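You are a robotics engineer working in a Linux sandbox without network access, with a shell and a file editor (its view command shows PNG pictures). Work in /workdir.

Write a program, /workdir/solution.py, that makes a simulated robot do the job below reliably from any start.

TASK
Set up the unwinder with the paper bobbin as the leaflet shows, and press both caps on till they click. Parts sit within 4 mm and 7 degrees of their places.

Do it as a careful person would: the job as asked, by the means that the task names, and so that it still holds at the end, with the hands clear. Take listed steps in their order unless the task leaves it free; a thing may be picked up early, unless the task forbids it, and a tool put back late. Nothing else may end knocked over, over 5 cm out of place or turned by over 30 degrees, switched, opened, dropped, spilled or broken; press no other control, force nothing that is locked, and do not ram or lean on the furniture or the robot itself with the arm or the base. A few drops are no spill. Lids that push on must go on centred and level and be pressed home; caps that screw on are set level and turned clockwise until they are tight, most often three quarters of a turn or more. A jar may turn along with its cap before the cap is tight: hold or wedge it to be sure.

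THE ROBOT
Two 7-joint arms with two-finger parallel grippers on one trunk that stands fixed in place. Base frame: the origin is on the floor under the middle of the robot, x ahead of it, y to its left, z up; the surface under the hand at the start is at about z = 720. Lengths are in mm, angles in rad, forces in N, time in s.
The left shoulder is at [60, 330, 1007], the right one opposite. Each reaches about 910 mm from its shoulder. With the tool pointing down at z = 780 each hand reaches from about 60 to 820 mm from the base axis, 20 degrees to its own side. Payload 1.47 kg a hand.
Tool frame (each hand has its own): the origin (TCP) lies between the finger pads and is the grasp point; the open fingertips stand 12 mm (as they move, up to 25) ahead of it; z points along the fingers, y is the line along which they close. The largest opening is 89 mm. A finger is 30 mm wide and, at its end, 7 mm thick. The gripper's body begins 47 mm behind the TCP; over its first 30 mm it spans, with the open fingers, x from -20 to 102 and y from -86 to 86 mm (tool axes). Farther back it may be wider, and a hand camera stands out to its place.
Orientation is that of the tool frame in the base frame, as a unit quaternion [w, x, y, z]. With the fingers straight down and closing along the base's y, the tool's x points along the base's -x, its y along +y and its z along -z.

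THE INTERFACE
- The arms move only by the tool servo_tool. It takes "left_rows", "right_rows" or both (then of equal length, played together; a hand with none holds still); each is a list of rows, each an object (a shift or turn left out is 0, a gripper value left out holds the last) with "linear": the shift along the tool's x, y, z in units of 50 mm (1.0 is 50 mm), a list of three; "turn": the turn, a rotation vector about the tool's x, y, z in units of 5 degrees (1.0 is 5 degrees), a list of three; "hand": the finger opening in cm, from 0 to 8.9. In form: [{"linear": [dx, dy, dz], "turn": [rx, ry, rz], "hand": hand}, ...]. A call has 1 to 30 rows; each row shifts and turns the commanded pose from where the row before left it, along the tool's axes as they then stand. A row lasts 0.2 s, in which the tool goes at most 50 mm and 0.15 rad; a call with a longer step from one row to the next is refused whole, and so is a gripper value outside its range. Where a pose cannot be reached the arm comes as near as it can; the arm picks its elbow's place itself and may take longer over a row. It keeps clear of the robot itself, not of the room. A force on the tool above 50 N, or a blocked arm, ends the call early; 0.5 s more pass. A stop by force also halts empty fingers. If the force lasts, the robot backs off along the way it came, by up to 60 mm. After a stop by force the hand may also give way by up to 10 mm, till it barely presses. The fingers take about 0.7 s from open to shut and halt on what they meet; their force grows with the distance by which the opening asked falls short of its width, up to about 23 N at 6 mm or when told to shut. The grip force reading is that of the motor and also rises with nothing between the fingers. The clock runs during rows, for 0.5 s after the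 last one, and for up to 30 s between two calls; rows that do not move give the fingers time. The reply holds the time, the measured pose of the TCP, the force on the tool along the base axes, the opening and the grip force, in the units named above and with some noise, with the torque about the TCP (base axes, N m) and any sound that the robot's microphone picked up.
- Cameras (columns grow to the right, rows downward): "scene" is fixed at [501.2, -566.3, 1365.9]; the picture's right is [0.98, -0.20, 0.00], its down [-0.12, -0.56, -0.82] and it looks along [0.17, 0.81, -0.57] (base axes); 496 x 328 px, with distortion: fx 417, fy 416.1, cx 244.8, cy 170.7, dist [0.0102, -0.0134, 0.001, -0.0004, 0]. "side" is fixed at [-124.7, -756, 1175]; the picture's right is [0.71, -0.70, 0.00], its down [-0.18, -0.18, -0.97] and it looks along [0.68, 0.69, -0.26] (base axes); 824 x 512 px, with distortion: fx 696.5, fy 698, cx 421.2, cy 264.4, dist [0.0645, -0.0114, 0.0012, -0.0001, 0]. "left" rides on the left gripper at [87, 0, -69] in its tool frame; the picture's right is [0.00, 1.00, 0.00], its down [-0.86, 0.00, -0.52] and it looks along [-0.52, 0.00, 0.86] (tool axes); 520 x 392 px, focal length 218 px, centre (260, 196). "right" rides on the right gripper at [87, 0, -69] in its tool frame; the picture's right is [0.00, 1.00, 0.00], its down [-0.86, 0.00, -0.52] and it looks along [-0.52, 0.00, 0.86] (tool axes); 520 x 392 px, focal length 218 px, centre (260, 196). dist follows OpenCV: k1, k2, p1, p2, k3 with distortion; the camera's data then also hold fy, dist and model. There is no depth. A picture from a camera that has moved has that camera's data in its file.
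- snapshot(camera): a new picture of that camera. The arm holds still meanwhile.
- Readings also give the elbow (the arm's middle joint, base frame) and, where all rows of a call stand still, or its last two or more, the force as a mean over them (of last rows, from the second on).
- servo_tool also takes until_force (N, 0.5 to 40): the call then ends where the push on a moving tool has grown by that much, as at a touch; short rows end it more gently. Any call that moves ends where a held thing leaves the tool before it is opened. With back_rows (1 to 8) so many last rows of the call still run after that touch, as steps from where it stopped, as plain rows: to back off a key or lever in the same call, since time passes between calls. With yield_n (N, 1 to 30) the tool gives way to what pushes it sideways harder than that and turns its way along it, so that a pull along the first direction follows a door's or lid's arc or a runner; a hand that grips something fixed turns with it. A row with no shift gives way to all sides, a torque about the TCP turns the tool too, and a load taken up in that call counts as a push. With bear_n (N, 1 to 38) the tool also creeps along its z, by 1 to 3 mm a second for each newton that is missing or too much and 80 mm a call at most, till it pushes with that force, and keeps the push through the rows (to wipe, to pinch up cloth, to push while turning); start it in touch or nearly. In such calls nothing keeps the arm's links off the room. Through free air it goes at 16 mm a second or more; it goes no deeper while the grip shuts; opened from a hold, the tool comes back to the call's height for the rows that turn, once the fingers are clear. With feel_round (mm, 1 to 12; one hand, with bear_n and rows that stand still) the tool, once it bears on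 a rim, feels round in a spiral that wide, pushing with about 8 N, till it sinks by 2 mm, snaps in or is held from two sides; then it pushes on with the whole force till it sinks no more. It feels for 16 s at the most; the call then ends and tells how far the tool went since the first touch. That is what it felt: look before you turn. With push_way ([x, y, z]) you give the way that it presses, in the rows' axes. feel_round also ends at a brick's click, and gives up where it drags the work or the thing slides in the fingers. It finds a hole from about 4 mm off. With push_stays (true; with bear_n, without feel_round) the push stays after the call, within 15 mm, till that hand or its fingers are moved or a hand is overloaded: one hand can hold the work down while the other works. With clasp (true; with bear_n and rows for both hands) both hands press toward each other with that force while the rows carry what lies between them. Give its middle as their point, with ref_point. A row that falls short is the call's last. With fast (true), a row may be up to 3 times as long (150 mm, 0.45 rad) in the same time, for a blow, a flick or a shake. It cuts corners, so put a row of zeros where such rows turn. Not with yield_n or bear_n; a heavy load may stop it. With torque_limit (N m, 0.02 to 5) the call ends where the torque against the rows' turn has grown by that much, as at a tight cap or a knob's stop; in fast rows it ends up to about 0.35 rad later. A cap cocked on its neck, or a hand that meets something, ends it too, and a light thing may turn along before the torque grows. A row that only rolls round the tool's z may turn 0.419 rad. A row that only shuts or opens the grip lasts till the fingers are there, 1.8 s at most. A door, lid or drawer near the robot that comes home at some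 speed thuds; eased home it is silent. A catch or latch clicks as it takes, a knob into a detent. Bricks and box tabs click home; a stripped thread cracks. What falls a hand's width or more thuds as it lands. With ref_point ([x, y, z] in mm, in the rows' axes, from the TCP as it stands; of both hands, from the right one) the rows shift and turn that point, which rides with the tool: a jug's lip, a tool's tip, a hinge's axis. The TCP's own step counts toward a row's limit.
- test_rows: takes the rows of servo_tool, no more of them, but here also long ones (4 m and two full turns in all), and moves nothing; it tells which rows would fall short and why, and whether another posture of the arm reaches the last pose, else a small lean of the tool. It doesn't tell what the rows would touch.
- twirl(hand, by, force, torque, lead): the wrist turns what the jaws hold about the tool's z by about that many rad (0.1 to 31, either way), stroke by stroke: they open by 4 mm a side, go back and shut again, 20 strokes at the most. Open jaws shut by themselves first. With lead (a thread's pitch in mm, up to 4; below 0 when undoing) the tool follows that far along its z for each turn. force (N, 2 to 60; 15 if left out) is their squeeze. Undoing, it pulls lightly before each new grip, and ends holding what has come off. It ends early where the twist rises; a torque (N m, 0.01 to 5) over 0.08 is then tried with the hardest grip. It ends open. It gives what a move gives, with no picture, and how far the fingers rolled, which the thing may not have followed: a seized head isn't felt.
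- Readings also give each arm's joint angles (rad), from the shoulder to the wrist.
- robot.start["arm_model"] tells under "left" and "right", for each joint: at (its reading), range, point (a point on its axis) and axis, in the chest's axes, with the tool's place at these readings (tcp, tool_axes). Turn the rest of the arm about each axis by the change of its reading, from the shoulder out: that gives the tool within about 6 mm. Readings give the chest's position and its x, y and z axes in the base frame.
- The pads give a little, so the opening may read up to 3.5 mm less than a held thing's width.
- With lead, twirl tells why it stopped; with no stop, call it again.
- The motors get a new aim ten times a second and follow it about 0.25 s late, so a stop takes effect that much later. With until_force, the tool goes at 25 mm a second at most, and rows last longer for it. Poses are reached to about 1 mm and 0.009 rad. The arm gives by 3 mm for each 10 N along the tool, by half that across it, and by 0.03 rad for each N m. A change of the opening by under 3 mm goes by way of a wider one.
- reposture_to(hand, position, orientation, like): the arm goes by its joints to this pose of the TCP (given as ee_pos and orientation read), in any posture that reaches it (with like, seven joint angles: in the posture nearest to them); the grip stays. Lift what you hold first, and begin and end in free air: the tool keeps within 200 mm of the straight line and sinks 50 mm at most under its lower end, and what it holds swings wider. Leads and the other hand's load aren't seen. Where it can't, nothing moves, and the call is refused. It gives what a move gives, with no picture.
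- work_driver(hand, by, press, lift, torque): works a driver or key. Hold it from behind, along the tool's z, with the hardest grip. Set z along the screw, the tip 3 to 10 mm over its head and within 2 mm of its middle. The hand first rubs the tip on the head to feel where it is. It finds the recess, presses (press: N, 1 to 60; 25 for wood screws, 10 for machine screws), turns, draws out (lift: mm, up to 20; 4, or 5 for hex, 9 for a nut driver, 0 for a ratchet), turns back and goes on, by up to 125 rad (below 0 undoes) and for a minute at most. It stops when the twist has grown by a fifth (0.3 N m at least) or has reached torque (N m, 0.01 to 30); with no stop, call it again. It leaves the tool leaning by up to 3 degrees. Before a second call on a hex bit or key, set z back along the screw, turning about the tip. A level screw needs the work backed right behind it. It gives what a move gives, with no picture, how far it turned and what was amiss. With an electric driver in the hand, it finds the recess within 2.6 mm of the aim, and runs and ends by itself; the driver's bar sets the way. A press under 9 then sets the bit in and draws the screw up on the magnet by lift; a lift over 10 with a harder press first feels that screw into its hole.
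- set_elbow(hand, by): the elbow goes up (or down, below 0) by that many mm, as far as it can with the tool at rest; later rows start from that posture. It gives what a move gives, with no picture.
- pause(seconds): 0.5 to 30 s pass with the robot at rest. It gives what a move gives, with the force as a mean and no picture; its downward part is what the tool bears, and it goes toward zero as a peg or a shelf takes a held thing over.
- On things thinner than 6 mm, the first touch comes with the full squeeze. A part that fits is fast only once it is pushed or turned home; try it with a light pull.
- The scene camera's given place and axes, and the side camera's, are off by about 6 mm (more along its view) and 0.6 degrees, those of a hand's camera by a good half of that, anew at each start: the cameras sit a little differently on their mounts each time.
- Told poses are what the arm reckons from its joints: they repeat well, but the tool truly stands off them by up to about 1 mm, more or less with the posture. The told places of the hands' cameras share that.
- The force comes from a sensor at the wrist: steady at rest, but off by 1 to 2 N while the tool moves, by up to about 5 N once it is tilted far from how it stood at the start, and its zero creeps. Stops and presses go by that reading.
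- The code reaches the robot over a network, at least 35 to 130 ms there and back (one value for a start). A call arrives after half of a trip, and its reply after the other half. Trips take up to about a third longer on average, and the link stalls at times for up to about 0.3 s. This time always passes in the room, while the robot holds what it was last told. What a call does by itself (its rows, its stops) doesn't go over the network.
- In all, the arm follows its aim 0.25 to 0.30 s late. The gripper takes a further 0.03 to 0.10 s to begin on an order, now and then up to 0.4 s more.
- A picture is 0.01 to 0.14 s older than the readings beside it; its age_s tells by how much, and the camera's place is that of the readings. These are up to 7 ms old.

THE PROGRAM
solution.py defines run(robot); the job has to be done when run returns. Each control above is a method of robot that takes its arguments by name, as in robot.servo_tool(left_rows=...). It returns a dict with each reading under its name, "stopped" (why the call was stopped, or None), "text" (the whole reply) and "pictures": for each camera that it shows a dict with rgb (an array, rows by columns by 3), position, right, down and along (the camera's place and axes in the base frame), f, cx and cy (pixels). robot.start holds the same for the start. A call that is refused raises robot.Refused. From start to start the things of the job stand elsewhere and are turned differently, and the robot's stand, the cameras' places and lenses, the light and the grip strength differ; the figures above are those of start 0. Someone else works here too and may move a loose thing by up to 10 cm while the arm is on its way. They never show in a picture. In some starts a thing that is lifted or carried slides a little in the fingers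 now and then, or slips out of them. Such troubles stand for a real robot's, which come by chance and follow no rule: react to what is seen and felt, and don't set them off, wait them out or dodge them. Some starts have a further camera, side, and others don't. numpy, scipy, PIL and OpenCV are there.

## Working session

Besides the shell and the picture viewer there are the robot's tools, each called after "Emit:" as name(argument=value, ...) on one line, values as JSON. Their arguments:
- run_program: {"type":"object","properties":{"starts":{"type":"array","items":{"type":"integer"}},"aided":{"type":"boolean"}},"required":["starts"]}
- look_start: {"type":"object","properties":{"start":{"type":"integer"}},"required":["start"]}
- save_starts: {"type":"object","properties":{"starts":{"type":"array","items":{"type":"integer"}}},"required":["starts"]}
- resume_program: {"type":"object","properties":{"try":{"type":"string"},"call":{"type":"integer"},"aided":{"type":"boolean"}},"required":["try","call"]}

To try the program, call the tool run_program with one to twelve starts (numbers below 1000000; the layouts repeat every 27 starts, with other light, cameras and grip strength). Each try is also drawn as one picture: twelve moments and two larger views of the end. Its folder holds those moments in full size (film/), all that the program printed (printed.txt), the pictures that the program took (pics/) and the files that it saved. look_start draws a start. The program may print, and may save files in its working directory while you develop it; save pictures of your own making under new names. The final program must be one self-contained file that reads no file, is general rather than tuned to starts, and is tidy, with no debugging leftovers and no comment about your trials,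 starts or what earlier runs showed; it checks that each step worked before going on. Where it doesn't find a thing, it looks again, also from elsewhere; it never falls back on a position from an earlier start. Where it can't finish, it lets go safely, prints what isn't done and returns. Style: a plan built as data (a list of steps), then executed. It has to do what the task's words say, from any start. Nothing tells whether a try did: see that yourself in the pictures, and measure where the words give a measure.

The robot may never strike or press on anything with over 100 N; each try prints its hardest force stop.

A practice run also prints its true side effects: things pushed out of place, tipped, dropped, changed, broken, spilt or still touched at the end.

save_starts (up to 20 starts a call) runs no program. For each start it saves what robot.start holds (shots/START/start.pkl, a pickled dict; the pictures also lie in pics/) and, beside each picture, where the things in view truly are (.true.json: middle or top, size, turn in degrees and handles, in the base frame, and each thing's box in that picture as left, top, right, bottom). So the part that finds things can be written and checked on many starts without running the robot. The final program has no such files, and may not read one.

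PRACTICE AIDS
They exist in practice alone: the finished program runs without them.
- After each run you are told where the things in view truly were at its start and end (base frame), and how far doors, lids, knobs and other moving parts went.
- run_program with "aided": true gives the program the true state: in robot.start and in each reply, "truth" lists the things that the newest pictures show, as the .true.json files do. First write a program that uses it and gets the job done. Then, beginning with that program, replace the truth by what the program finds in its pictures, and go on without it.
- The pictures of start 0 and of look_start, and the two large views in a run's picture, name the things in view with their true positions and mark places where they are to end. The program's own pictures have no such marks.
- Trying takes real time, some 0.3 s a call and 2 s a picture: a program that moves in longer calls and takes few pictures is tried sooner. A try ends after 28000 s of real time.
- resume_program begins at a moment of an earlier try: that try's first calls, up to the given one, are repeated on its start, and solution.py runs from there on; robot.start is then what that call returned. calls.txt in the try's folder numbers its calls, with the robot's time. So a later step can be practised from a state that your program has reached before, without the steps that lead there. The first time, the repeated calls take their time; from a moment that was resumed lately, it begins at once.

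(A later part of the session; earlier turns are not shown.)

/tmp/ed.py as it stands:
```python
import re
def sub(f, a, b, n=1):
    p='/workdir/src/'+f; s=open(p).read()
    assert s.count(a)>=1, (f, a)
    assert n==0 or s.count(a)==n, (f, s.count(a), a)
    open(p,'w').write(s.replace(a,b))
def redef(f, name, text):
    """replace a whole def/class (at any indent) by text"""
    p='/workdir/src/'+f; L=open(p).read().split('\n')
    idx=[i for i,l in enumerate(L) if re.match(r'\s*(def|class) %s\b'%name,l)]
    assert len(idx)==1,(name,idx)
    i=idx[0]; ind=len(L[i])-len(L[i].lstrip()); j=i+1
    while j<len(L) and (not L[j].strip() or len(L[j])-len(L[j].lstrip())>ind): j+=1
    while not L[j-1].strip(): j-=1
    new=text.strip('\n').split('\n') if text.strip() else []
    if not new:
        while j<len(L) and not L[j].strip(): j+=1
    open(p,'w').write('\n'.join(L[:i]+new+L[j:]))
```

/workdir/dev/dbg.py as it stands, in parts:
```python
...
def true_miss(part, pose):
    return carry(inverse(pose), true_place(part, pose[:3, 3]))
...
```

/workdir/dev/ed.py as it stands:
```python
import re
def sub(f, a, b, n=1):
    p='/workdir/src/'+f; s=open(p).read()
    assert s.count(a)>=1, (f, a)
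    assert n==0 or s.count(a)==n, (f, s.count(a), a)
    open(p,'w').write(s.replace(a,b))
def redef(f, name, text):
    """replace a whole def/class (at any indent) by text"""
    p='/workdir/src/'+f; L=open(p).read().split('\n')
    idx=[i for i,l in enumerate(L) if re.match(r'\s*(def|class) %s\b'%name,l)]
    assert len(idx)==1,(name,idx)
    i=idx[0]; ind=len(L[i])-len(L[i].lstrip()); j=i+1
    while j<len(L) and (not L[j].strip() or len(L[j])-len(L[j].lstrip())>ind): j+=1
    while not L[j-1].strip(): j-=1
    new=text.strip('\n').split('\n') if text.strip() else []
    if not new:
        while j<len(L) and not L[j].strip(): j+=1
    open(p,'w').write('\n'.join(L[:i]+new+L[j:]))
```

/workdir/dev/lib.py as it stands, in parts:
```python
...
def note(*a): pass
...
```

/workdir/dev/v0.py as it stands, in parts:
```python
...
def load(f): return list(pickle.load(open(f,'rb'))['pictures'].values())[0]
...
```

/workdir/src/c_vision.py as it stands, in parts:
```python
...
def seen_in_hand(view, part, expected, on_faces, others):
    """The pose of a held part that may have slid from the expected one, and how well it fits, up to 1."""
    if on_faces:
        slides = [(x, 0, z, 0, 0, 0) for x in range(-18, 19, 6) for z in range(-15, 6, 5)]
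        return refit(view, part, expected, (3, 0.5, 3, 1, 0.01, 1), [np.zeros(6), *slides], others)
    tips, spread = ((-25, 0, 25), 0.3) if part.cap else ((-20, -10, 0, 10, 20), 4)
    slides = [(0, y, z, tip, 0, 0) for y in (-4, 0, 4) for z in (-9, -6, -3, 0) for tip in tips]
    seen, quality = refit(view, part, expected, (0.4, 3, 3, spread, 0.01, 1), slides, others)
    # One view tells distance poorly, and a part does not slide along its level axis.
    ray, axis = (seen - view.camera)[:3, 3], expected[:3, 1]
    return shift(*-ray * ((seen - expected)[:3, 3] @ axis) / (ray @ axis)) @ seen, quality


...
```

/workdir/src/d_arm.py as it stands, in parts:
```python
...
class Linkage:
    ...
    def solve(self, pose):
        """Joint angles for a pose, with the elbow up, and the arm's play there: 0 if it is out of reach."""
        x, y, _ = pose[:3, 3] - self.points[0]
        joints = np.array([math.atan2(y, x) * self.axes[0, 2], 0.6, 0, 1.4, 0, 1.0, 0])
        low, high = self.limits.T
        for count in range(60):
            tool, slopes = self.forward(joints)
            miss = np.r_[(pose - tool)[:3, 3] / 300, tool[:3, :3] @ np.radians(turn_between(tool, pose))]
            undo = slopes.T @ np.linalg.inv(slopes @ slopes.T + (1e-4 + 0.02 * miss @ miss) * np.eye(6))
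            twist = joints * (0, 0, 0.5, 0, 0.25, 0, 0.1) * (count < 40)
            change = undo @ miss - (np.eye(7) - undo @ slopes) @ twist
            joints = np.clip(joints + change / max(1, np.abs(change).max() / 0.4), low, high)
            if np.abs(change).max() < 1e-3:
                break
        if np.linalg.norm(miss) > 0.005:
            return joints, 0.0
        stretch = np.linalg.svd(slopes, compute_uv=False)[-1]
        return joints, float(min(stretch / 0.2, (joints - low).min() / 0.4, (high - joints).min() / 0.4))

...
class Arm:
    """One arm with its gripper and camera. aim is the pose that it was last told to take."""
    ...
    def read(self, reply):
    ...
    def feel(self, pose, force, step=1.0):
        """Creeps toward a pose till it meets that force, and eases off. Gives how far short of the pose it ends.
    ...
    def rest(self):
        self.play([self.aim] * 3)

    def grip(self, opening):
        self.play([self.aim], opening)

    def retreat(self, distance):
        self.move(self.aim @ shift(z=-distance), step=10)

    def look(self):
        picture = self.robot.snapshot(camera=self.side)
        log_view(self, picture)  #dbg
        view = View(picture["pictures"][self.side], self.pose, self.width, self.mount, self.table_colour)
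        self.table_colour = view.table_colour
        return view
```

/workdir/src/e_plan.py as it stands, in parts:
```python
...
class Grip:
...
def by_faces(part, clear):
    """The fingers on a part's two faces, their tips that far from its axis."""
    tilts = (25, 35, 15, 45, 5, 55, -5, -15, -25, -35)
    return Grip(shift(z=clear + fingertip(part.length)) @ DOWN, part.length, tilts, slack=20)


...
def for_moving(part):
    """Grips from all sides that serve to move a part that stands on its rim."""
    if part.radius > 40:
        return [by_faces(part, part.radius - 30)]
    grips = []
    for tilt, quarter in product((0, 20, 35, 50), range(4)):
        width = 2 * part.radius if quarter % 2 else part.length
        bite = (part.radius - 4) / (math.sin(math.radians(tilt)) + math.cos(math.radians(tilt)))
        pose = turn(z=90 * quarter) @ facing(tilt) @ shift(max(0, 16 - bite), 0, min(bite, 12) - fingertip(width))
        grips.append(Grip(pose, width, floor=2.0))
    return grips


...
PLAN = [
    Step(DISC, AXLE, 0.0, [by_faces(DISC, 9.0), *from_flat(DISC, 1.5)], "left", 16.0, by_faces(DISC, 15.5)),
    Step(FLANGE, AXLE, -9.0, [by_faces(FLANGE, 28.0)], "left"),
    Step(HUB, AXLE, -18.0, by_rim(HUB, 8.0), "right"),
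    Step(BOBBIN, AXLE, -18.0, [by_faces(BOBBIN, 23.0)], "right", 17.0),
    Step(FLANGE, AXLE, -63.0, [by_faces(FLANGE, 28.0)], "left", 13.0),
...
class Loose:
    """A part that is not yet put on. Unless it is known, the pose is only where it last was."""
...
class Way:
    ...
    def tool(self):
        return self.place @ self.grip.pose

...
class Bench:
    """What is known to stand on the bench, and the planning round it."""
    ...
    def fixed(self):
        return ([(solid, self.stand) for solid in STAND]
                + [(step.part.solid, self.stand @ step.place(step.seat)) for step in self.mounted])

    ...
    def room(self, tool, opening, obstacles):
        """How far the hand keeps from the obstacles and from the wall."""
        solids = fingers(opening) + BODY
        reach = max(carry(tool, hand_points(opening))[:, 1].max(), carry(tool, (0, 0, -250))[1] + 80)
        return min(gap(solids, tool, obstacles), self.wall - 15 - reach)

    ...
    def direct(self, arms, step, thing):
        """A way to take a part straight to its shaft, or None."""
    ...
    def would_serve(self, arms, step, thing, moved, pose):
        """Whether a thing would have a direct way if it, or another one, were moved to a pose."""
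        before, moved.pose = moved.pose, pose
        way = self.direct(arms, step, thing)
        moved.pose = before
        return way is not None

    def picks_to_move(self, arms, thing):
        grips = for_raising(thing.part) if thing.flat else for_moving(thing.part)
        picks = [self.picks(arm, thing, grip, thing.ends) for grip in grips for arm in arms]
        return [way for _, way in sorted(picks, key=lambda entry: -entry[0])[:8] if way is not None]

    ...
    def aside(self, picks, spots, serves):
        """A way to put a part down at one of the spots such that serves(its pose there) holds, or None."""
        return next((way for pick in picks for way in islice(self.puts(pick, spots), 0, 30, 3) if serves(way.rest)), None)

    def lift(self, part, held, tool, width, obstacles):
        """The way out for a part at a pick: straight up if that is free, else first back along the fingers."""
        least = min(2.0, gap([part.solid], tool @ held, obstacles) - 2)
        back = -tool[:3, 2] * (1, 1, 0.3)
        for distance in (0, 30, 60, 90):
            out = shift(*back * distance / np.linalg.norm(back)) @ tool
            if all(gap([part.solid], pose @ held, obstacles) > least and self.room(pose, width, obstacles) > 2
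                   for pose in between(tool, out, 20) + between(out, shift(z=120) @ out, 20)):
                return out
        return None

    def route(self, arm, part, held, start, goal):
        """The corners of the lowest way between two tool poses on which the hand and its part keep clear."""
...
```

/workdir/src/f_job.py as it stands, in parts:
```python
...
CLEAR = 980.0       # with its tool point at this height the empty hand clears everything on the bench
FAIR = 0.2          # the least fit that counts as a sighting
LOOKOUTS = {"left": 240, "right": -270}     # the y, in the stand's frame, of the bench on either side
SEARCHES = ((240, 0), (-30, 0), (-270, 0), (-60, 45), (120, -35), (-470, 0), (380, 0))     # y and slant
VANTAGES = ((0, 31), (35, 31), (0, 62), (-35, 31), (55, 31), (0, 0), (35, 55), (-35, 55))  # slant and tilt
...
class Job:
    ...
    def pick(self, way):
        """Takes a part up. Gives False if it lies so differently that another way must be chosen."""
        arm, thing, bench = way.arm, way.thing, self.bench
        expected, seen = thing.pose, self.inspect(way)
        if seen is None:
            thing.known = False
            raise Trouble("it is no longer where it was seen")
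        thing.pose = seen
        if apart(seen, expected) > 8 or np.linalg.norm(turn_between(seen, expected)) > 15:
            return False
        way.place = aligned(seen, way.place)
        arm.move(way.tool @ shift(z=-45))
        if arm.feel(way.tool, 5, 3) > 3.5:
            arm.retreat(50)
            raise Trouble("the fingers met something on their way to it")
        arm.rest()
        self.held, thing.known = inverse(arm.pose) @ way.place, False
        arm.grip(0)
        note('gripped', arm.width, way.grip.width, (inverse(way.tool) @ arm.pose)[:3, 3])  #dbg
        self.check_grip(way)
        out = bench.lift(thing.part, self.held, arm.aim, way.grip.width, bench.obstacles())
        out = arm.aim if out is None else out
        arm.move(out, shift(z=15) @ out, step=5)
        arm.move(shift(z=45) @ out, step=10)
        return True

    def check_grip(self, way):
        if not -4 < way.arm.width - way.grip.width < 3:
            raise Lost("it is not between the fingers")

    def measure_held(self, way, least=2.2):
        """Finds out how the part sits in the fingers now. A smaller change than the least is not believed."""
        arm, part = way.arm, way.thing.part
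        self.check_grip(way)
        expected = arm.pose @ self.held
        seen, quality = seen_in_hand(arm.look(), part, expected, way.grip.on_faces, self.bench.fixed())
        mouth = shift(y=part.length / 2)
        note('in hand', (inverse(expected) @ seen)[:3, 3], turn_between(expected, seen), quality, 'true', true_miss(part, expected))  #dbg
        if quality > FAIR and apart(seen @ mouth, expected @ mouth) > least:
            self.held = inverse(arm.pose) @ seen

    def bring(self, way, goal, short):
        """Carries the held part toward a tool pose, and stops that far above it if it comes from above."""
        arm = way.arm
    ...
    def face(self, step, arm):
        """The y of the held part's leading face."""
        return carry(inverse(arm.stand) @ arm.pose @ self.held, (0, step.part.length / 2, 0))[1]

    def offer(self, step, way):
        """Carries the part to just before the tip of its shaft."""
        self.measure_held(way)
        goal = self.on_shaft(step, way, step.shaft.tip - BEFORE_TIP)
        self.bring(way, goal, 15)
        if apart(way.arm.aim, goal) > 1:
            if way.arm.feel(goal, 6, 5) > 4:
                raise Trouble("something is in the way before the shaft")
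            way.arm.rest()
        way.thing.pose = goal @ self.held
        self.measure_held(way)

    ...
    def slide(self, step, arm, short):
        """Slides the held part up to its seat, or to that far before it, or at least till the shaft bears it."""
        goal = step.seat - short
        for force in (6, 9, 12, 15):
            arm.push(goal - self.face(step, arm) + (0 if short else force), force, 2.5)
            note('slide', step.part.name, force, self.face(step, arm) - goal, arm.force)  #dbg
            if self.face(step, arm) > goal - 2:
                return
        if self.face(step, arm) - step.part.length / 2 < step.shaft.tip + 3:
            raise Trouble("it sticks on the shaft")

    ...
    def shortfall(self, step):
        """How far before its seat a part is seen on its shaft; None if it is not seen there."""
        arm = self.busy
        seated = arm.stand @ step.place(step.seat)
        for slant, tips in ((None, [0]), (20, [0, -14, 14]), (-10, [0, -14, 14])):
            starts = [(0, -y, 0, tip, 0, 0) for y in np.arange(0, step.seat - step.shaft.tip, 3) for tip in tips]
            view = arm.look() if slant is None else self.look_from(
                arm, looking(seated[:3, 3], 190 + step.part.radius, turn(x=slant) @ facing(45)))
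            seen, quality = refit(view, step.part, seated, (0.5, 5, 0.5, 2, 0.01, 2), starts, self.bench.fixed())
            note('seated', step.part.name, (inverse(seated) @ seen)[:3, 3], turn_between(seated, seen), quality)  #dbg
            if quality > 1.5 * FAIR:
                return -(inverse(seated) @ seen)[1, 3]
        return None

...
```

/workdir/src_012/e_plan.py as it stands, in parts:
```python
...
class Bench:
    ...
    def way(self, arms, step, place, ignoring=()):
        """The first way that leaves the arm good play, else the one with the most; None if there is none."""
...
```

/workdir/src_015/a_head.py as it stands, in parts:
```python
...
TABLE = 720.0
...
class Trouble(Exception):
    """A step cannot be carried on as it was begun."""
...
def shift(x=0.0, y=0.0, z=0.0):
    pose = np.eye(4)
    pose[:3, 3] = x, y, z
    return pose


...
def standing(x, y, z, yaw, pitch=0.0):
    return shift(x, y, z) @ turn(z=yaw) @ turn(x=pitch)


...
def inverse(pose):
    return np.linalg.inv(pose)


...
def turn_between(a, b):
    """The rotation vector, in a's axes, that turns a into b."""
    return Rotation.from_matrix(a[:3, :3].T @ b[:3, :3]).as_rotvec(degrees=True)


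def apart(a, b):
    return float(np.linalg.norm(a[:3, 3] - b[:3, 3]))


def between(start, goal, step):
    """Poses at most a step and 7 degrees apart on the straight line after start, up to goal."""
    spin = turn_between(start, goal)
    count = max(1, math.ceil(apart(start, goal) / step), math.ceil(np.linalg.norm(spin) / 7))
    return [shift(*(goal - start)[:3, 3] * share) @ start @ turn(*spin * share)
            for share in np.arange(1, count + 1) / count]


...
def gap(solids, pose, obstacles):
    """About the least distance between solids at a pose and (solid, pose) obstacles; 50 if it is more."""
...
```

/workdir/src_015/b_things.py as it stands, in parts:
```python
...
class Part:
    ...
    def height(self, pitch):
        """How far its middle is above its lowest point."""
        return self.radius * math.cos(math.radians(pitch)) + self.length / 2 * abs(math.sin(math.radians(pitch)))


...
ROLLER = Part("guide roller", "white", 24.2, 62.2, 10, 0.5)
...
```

```bash
cd /workdir && cat > /tmp/e2.py <<'E'
exec(open('/workdir/dev/ed.py').read())
sub('c_vision.py','''        slides = [(x, 0, z, 0, 0, 0) for x in range(-18, 19, 6) for z in range(-15, 6, 5)]
''','''        pace = min(5.5, part.radius / 5)
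        slides = [(pace * x, 0, pace * z, 0, 0, 0) for x in range(-3, 4) for z in range(-3, 2)]
''')
redef('f_job.py','measure_held','''
    def measure_held(self, way, least=2.2):
        """Finds out how the part sits in the fingers, and how well it is seen. Smaller changes are not believed."""
        arm, part = way.arm, way.thing.part
        self.check_grip(way)
        expected = arm.pose @ self.held
        seen, quality = seen_in_hand(arm.look(), part, expected, way.grip.on_faces, self.bench.fixed())
        mouth = shift(y=part.length / 2)
        note('in hand', (inverse(expected) @ seen)[:3, 3], turn_between(expected, seen), quality, 'true', true_miss(part, expected))  #dbg
        if quality > GOOD and apart(seen @ mouth, expected @ mouth) > least:
            self.held = inverse(arm.pose) @ seen
        return quality
''')
sub('f_job.py','''FAIR = 0.2          # the least fit that counts as a sighting
''','''FAIR = 0.2          # the least fit that counts as a sighting
GOOD = 0.35         # and as a measurement
''')
sub('f_job.py','quality > 1.5 * FAIR:','quality > GOOD:')
sub('f_job.py','''        self.measure_held(way)
        goal = ''','''        if self.measure_held(way) < FAIR and sum(other.thing is way.thing for other in self.bench.failed) < 3:
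            raise Trouble("it does not sit in the fingers as it should")
        goal = ''')
sub('f_job.py','''            if self.face(step, arm) > goal - 2:
                return
''','''            if self.face(step, arm) > step.seat + 4.5:
                raise Trouble("it has missed the shaft")
            if self.face(step, arm) > goal - 2:
                return
''')
sub('f_job.py','''        if arm.feel(way.tool, 5, 3) > 3.5:
            arm.retreat(50)
            raise Trouble("the fingers met something on their way to it")
        arm.rest()
''','''        short = arm.feel(way.tool, 5, 3)
        if short > (3.5 if thing.flat else np.clip(thing.part.radius - 7.5, 3.5, 8)):
            arm.retreat(50)
            raise Trouble("the fingers met something on their way to it")
        arm.retreat(1.0 if short > 2 else 0.0)
''')
sub('d_arm.py','''        return joints, float(min(stretch / 0.2, (joints - low).min() / 0.4, (high - joints).min() / 0.4))''',
'''        return joints, float(min(stretch / 0.2, (joints - low).min() / 0.4, (high - joints).min() / 0.4))''')
sub('e_plan.py','product((0, 20, 35, 50), range(4))','product((0, 20, 35, 50, 62), range(4))')
E
python3 /tmp/e2.py; cat > dev/t9.py <<'E'
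# Monte Carlo: which dropped poses have a way?  t9.py step n
exec(open('/workdir/dev/lib.py').read())
import types,random
from multiprocessing import Pool
d=pickle.load(open('/workdir/shots/0/start.pkl','rb'))
def log_reply(*a): pass
R=types.SimpleNamespace(start=d); arms=[Arm(R,h) for h in('left','right')]
def one(a):
    k,seed=a; rng=random.Random(seed*10+k); step=PLAN[k]; part=step.part
    sy=rng.choice([55.7,55.7,105.7,105.7,155.7,205.7,205.7,255.7]); b=Bench(shift(705,sy,720),sy+480); b.mounted=PLAN[:k]
    while True:
        x,y=step.shaft.x+rng.gauss(0,70),-90+rng.gauss(0,55)
        flat=part is not ROLLER and rng.random()<0.4
        pitch=rng.choice([90,-90]) if flat else 0; yaw=rng.choice([rng.gauss(0,15),rng.uniform(-180,180)])
        pose=standing(705+x,sy+y,TABLE+part.height(pitch),yaw,pitch)
        if -200<x<185-part.radius and gap([part.solid],pose,b.fixed())>0: break
    th=Loose(part,pose); b.loose=[th]; t0=time.time()
    w=b.direct(arms,step,th); kind='direct'
    if w is None:
        picks=b.picks_to_move(arms,th); kind='aside'
        spots=sorted([(705+xx,sy+yy) for xx in (-110,-70,-30,10,50) for yy in (-450,-410,-130,-170,130,400)],key=lambda s:math.dist(s,th.pose[:2,3]))
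        w=b.aside(picks,spots,lambda rest:b.would_serve(arms,step,th,th,rest))
        if w is None:
            kind='twice'; w=b.aside(picks,spots,lambda rest:min(apart(rest,th.pose),apart(rest,b.stand))>180)
        if w is None: kind='NOPUT' if picks else 'NONE'
    return k,kind,(round(x),round(y),pitch,round(yaw),int(sy)),time.time()-t0
if __name__=='__main__':
  n=int(sys.argv[1]); ks=list(map(int,sys.argv[2:])) or range(8)
  with Pool(2) as P:
    for k in ks:
        r=P.map(one,[(k,s) for s in range(n)],1)
        print(PLAN[k].part.name,{c:sum(x[1]==c for x in r) for c in ('direct','aside','twice','NOPUT','NONE')},'max %.0fs'%max(x[3] for x in r))
        print('    ',*[(x[1][:3],*x[2]) for x in r if x[1][0]=='N'],flush=True)
E
time python3 dev/t9.py 40
```

```text
brake disc {'direct': 36, 'aside': 2, 'twice': 0, 'NOPUT': 0, 'NONE': 2} max 3s
     ('NON', 64, -66, 0, 91, 105) ('NON', 20, -50, -90, -6, 55)
side flange {'direct': 24, 'aside': 15, 'twice': 0, 'NOPUT': 0, 'NONE': 1} max 4s
     ('NON', -1, -101, 0, 124, 205)
wooden hub {'direct': 33, 'aside': 1, 'twice': 0, 'NOPUT': 0, 'NONE': 6} max 5s
     ('NON', 118, -50, 0, -8, 105) ('NON', -31, -58, -90, -169, 255) ('NON', 102, -12, -90, 17, 155) ('NON', 79, 40, 0, -15, 255) ('NON', 16, -74, 0, 32, 155) ('NON', 26, -66, 0, -168, 55)
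paper bobbin {'direct': 9, 'aside': 21, 'twice': 0, 'NOPUT': 0, 'NONE': 10} max 4s
     ('NON', 23, -104, 0, -16, 155) ('NON', -42, -101, 0, 128, 155) ('NON', 99, -124, 0, 86, 255) ('NON', 48, -70, 0, 35, 255) ('NON', 36, -109, 0, 3, 255) ('NON', 90, -151, 0, -99, 255) ('NON', 79, -73, 0, 172, 55) ('NON', 44, -102, 0, 178, 205) ('NON', 127, -17, 0, 10, 105) ('NON', 77, -36, 0, 38, 55)
side flange {'direct': 25, 'aside': 13, 'twice': 0, 'NOPUT': 0, 'NONE': 2} max 5s
     ('NON', 88, -85, -90, 8, 205) ('NON', 82, -70, 0, 21, 205)
axle cap {'direct': 12, 'aside': 16, 'twice': 1, 'NOPUT': 0, 'NONE': 11} max 6s
     ('NON', -47, -69, 90, 2, 155) ('NON', -16, -73, 0, -85, 205) ('NON', 11, -65, -90, 67, 155) ('NON', 77, -20, 0, 61, 105) ('NON', 103, -57, 0, -25, 55) ('NON', 34, -52, 0, -15, 55) ('NON', 45, -80, 0, 10, 205) ('NON', -6, -70, -90, 24, 105) ('NON', -71, -43, -90, -13, 155) ('NON', 76, -90, 0, 28, 105) ('NON', 53, -56, 0, 12, 105)
guide roller {'direct': 26, 'aside': 9, 'twice': 0, 'NOPUT': 0, 'NONE': 5} max 2s
     ('NON', 74, -76, 0, 2, 255) ('NON', 65, -45, 0, -41, 55) ('NON', 74, -19, 0, 1, 55) ('NON', 6, -74, 0, -118, 255) ('NON', -42, -104, 0, 127, 55)
pin cap {'direct': 14, 'aside': 19, 'twice': 0, 'NOPUT': 0, 'NONE': 7} max 5s
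     ('NON', -10, -63, 0, 42, 205) ('NON', -39, -52, 0, -4, 55) ('NON', -72, -56, 0, 78, 105) ('NON', -67, -46, -90, 144, 55) ('NON', 83, -71, 0, 17, 105) ('NON', 24, -79, 90, -22, 255) ('NON', -27, -57, 0, -128, 55)
real	2m53.658s
user	5m27.021s
sys	0m3.980s
```

```bash
cd /workdir && cat > /tmp/e3.py <<'E'
exec(open('/workdir/dev/ed.py').read())
redef('e_plan.py','lift','''
    def lift(self, part, held, tool, width, obstacles):
        """The way out for a part at a pick: straight up if that is free, else first sideways. None if there is none."""
        least = min(2.0, gap([part.solid], tool @ held, obstacles) - 2)
        ways = (-tool[:3, 2] * (1, 1, 0.3), np.array([0, -1, 0.1]), np.array([-1, 0, 0.1]))
        for distance, way in [(0, ways[0]), *product((30, 60, 90), ways)]:
            out = shift(*way * distance / np.linalg.norm(way)) @ tool
            if all(gap([part.solid], pose @ held, obstacles) > least and self.room(pose, width, obstacles) > 2
                   for pose in between(tool, out, 15) + between(out, shift(z=120) @ out, 20)):
                return out
        return None
''')
sub('e_plan.py','''        return [by_faces(part, part.radius - 30)]
''','''        deep, shallow = by_faces(part, part.radius - 30), by_faces(part, part.radius - 18)
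        return [deep, replace(shallow, tilts=(*shallow.tilts, 64), slack=9)]
''')
sub('e_plan.py','''        grips.append(Grip(pose, width, floor=2.0))''','''        grips.append(Grip(pose, width, slack=9, floor=2.0))''')
E
python3 /tmp/e3.py; time python3 dev/t9.py 40 1 2 3 5 7
```

```text
side flange {'direct': 24, 'aside': 15, 'twice': 0, 'NOPUT': 0, 'NONE': 1} max 4s
     ('NON', -1, -101, 0, 124, 205)
wooden hub {'direct': 33, 'aside': 1, 'twice': 0, 'NOPUT': 0, 'NONE': 6} max 5s
     ('NON', 118, -50, 0, -8, 105) ('NON', -31, -58, -90, -169, 255) ('NON', 102, -12, -90, 17, 155) ('NON', 79, 40, 0, -15, 255) ('NON', 16, -74, 0, 32, 155) ('NON', 26, -66, 0, -168, 55)
paper bobbin {'direct': 10, 'aside': 23, 'twice': 0, 'NOPUT': 0, 'NONE': 7} max 6s
     ('NON', 23, -104, 0, -16, 155) ('NON', 99, -124, 0, 86, 255) ('NON', 48, -70, 0, 35, 255) ('NON', 90, -151, 0, -99, 255) ('NON', 79, -73, 0, 172, 55) ('NON', 127, -17, 0, 10, 105) ('NON', 77, -36, 0, 38, 55)
axle cap {'direct': 12, 'aside': 16, 'twice': 1, 'NOPUT': 0, 'NONE': 11} max 6s
     ('NON', -47, -69, 90, 2, 155) ('NON', -16, -73, 0, -85, 205) ('NON', 11, -65, -90, 67, 155) ('NON', 77, -20, 0, 61, 105) ('NON', 103, -57, 0, -25, 55) ('NON', 34, -52, 0, -15, 55) ('NON', 45, -80, 0, 10, 205) ('NON', -6, -70, -90, 24, 105) ('NON', -71, -43, -90, -13, 155) ('NON', 76, -90, 0, 28, 105) ('NON', 53, -56, 0, 12, 105)
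pin cap {'direct': 14, 'aside': 19, 'twice': 0, 'NOPUT': 0, 'NONE': 7} max 5s
     ('NON', -10, -63, 0, 42, 205) ('NON', -39, -52, 0, -4, 55) ('NON', -72, -56, 0, 78, 105) ('NON', -67, -46, -90, 144, 55) ('NON', 83, -71, 0, 17, 105) ('NON', 24, -79, 90, -22, 255) ('NON', -27, -57, 0, -128, 55)
real	2m10.653s
user	4m6.878s
sys	0m0.151s
```

```bash
cd /workdir && ls && wc -l src/*.py && cat build.py && cat src/a_head.py src/b_things.py
```

```text
all.txt
build.py
dev
m1.png
m2.png
m3.png
pics
runs
shots
solution.py
src
src_012
src_015
start0
  164 src/a_head.py
  117 src/b_things.py
  388 src/c_vision.py
  200 src/d_arm.py
  334 src/e_plan.py
  469 src/f_job.py
 1672 total
import glob,sys
final='final' in sys.argv
parts=[open(f).read() for f in sorted(glob.glob('/workdir/src/*.py'))]
if not final: parts.insert(1,'\n'+open('/workdir/dev/dbg.py').read())
for a in sys.argv[1:]:
    if a.endswith('.py'): parts.append(open(a).read())
    if '=' in a: parts.append('\n'+a+'\n')
s=''.join(parts)
if final: s=''.join(l for l in s.splitlines(True) if not l.rstrip().endswith('#dbg'))
compile(s,'solution.py','exec'); open('/workdir/solution.py','w').write(s); print(len(s.splitlines()),'lines')
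"""Sets up the paper unwinder as its leaflet shows.

The hand cameras find the stand and the parts by fitting their known outlines to the pictures.
Each part is picked from its tray, measured in the fingers and slid on to its shaft by feel.
Lengths are in mm, forces in N, angles in degrees; poses are 4 x 4 matrices.
"""
import math
from contextlib import suppress
from dataclasses import dataclass, replace
from functools import cached_property, lru_cache
from itertools import islice, product

import cv2
import numpy as np
from scipy.spatial import ConvexHull
from scipy.spatial.transform import Rotation

TABLE = 720.0
TRAY = 727.8


class Trouble(Exception):
    """A step cannot be carried on as it was begun."""


class Lost(Trouble):
    """The part is no longer in the fingers."""


class GiveUp(Exception):
    """Trying again would not help."""


# ---------------------------------------------------------------- poses and shapes

def shift(x=0.0, y=0.0, z=0.0):
    pose = np.eye(4)
    pose[:3, 3] = x, y, z
    return pose


def turn(x=0.0, y=0.0, z=0.0):
    """The turn by a rotation vector."""
    pose = np.eye(4)
    pose[:3, :3] = cv2.Rodrigues(np.radians(np.array([x, y, z], float)))[0]
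    return pose


def nudge(six):
    return shift(*six[:3]) @ turn(*six[3:6])


def standing(x, y, z, yaw, pitch=0.0):
    return shift(x, y, z) @ turn(z=yaw) @ turn(x=pitch)


def place_of(pose):
    """Where a pose is, with the yaw and the pitch of its y axis."""
    x, y, z = pose[:3, 1]
    return np.r_[pose[:3, 3], np.degrees([math.atan2(-x, y), math.atan2(z, math.hypot(x, y))])]


def aligned(pose, other):
    """The pose with the same place and y line that is turned least from the other."""
    axis = other[:3, :3].T @ pose[:3, 1]
    _, _, _, yaw, pitch = place_of(np.outer(np.r_[axis * np.sign(axis[1]), 0], np.ones(4)))
    return shift(*(pose - other)[:3, 3]) @ other @ standing(0, 0, 0, yaw, pitch)


def inverse(pose):
    return np.linalg.inv(pose)


def carry(pose, points):
    return np.asarray(points, float) @ pose[:3, :3].T + pose[:3, 3]


def turn_between(a, b):
    """The rotation vector, in a's axes, that turns a into b."""
    return Rotation.from_matrix(a[:3, :3].T @ b[:3, :3]).as_rotvec(degrees=True)


def apart(a, b):
    return float(np.linalg.norm(a[:3, 3] - b[:3, 3]))


def between(start, goal, step):
    """Poses at most a step and 7 degrees apart on the straight line after start, up to goal."""
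    spin = turn_between(start, goal)
    count = max(1, math.ceil(apart(start, goal) / step), math.ceil(np.linalg.norm(spin) / 7))
    return [shift(*(goal - start)[:3, 3] * share) @ start @ turn(*spin * share)
            for share in np.arange(1, count + 1) / count]


class Solid:
    """The convex hull of some points."""

    def __init__(self, points, shiny=False):
        self.points = np.asarray(points, float)
        self.shiny = shiny
        self.middle = self.points.mean(0)
        self.reach = np.linalg.norm(self.points - self.middle, axis=1).max()
        hull = ConvexHull(self.points)
        faces = hull.equations
        self.planes = np.unique(faces.round(5), axis=0)
        edges = np.array([(*np.delete(corners, k), i, j) for i, corners in enumerate(hull.simplices)
                          for k, j in enumerate(hull.neighbors[i])
                          if i < j and faces[i, :3] @ faces[j, :3] < 1 - 1e-7])
        self.ends = self.points[edges[:, :2]]
        self.sides = faces[edges[:, 2:]]

    def outline(self, eye):
        """The ends of the edges that make up the outline as seen from eye."""
        facing = self.sides @ np.r_[eye, 1] > 0
        return self.ends[facing[:, 0] != facing[:, 1]]

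    def hides(self, eye, points, margin):
        rays, middle = points - eye, self.middle - eye
        if not (np.linalg.norm(np.cross(rays, middle), axis=1) < (self.reach + 2) * np.linalg.norm(rays, axis=1)).any():
            return np.zeros(len(points), bool)
        slope = rays @ self.planes[:, :3].T
        share = (margin - self.planes @ np.r_[eye, 1]) / np.where(slope == 0, 1e-9, slope)
        enters = np.where(slope < 0, share, -np.inf).max(1)
        leaves = np.where(slope >= 0, share, np.inf).min(1)
        return (enters < leaves) & (enters < 1) & (leaves > 0)

    def distance(self, points):
        """About how far the points lie outside; below zero for those inside."""
        return (points @ self.planes[:, :3].T + self.planes[:, 3]).max(1)

    @cached_property
    def skin(self):
        """Points along all edges."""
        points = [np.linspace(a, b, int(np.linalg.norm(b - a) / 8) + 2) for a, b in self.ends]
        return np.unique(np.concatenate(points).round(3), axis=0)


def rod(x, z, y0, y1, radius, bevel=0.5, shiny=False):
    """A cylinder along y with bevelled ends."""
    angles = (np.arange(48) + 0.5) * np.pi / 24
    rings = [(y0, radius - bevel), (y0 + bevel, radius), (y1 - bevel, radius), (y1, radius - bevel)]
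    return Solid([(x + 1.0014 * r * np.cos(a), y, z + 1.0014 * r * np.sin(a)) for y, r in rings for a in angles],
                 shiny)


def slab(corners, y0, y1):
    return Solid([(x, y, z) for y in (y0, y1) for x, z in corners])


def box(x0, x1, y0, y1, z0, z1):
    return slab([(x0, z0), (x1, z0), (x1, z1), (x0, z1)], y0, y1)


def gap(solids, pose, obstacles):
    """About the least distance between solids at a pose and (solid, pose) obstacles; 50 if it is more."""
    least = 50.0
    for other, place in obstacles:
        across = inverse(place) @ pose
        for solid in solids:
            corners = carry(across, solid.points)
            if np.r_[corners.min(0) - other.points.max(0), other.points.min(0) - corners.max(0)].max() < least:
                least = min(least, other.distance(carry(across, solid.skin)).min(),
                            solid.distance(carry(inverse(across), other.skin)).min())
    return least


# ---------------------------------------------------------------- the things
# The stand's frame: its origin is on the table under the shoulder of the axle, y runs along the
# shafts toward the upright, z is up. A part's frame: its middle, with y along its bore.

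@dataclass(frozen=True)
class Shaft:
    x: float
    z: float
    collar_radius: float
    radius: float
    stub_radius: float
    shoulder: float     # y where the collar ends
    step: float         # y where the thin end begins
    tip: float

    def solids(self):
        return [rod(self.x, self.z, self.shoulder, 23.9, self.collar_radius, shiny=True),
                rod(self.x, self.z, self.step, self.shoulder, self.radius, shiny=True),
                rod(self.x, self.z, self.tip, self.step, self.stub_radius, shiny=True)]


AXLE = Shaft(0.0, 105.0, 12.85, 5.9, 4.3, 0.0, -74.2, -84.8)
PIN = Shaft(-92.5, 61.8, 7.8, 4.25, 2.7, -9.4, -72.2, -82.4)
STAND_BODY = [box(-115.4, 59.7, -21.1, 58.6, 0, 6.5),
              slab([(-111.5, 6.5), (50.3, 6.5), (23.5, 119.7), (14.2, 129.2), (-22.1, 129.5), (-108.7, 80.1)],
                   23.9, 33.5)]
STAND = STAND_BODY + AXLE.solids() + PIN.solids()


class Part:
    """A round part with a bore along its axis. A cap's bore is open toward +y only."""

    def __init__(self, name, colour, diameter, length, bore, bevel, cap=False):
        self.name, self.colour, self.radius, self.length = name, colour, diameter / 2, length
        self.bore, self.cap = bore, cap
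        self.solid = rod(0, 0, -length / 2, length / 2, self.radius, bevel)
        self.filling = np.array([(r * math.cos(angle), y * length, r * math.sin(angle))
                                 for r in self.radius * np.array([0.35, 0.6, 0.85]) for y in (-0.38, -0.13, 0.13, 0.38)
                                 for angle in np.arange(0, 6.2, 0.35)])

    def height(self, pitch):
        """How far its middle is above its lowest point."""
        return self.radius * math.cos(math.radians(pitch)) + self.length / 2 * abs(math.sin(math.radians(pitch)))


DISC = Part("brake disc", "grey", 47.8, 9, 13, 0.7)
FLANGE = Part("side flange", "red", 119.8, 9, 13, 0.7)
HUB = Part("wooden hub", "brown", 35.9, 45, 13, 2.0)
BOBBIN = Part("paper bobbin", "tan", 100.3, 44, 37, 0.3)
AXLE_CAP = Part("axle cap", "black", 30, 18, 9, 0.4, cap=True)
ROLLER = Part("guide roller", "white", 24.2, 62.2, 10, 0.5)
PIN_CAP = Part("pin cap", "yellow", 21, 16, 6, 0.4, cap=True)

# Colours as log(red / green), log(blue / green) and log(green), less those of the table: mean, spread.
COLOURS = {
    "green": ((0.0, 0.0, -0.05), (0.04, 0.04, 0.25)),
    "wood": ((0.48, -0.25, -0.10), (0.035, 0.035, 0.2)),
    "blue": ((-0.25, 0.55, -0.55), (0.2, 0.17, 0.5)),
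    "red": ((1.15, 0.0, -0.9), (0.22, 0.15, 0.5)),
    "grey": ((0.17, 0.18, -0.5), (0.05, 0.06, 0.3)),
    "black": ((0.18, 0.18, -0.9), (0.07, 0.08, 0.45)),
    "white": ((0.18, 0.12, 0.45), (0.05, 0.06, 0.22)),
    "tan": ((0.39, -0.20, 0.15), (0.035, 0.04, 0.2)),
    "brown": ((0.49, -0.14, -0.38), (0.05, 0.05, 0.2)),
    "yellow": ((0.31, -0.85, 0.25), (0.1, 0.28, 0.3)),
}
ALIKE = {"grey": "black", "black": "grey"}


# ---------------------------------------------------------------- the gripper, in the tool's frame

OPEN = 89.0
MOUNT = shift(87, 0, -70) @ turn(y=-31.13) @ turn(z=90)


def fingertip(width):
    """How far the fingertips stand ahead of the tool point: they swing forward as they close."""
    return math.sqrt(55 ** 2 - (width / 2 - 9) ** 2) - 30.0


@lru_cache
def fingers(width):
    tip, y = fingertip(width), width / 2
    solids = []
    for side in (-1, 1):
        link = [(y + 2, tip - 46), (y + 11, tip - 37), (y + 20, tip - 42), (y + 36, tip - 60), (11, -76), (45, -91)]
        solids += [box(-16, 16, side * y, side * (y + 7), tip - 42, tip),
                   box(-9, 9, side * (y + 6), side * (y + 11.5), tip - 45, tip - 13),
                   Solid([(x, side * a, b) for x in (-18, 18) for a, b in link])]
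    return solids


PALM = [Solid([(a * x, b * y, z) for a in (-1, 1) for b in (-1, 1)
               for x, y, z in ((22, 38, -47), (24, 52, -77), (38, 52, -110), (38, 52, -250))])]
BODY = PALM + [box(68, 106, -20, 20, -100, -52), box(-62, -30, -25, 25, -140, -90)]


def hand_points(width):
    return np.concatenate([solid.points for solid in fingers(width) + BODY])


def lowest(tool, width):
    return carry(tool, hand_points(width))[:, 2].min()


def finger_marks(width):
    """Points on clean edges of the open fingers, with the way along each edge and the way out of it."""
    y = width / 2
    edges = [((12, y, 10.0), (-12, y, 10.0), (0, -1, 1), 8),
             ((-13.8, y, 6), (-13.8, y, -16), (-1, -1, 0), 10),
             ((16.5, y + 3.2, 8.85), (16.5, y + 5.6, 8.85), (1, 0, 1), 4),
             ((16.5, y + 6.86, 6), (16.5, y + 6.86, -4), (1, 1, 0), 8)]
    marks = [np.array([point, np.subtract(b, a) / 20, np.multiply(out, 0.3)]) * (1, side, 1)
             for side in (-1, 1) for a, b, out, count in edges for point in np.linspace(a, b, count)]
    return np.array(marks).transpose(1, 0, 2)
```

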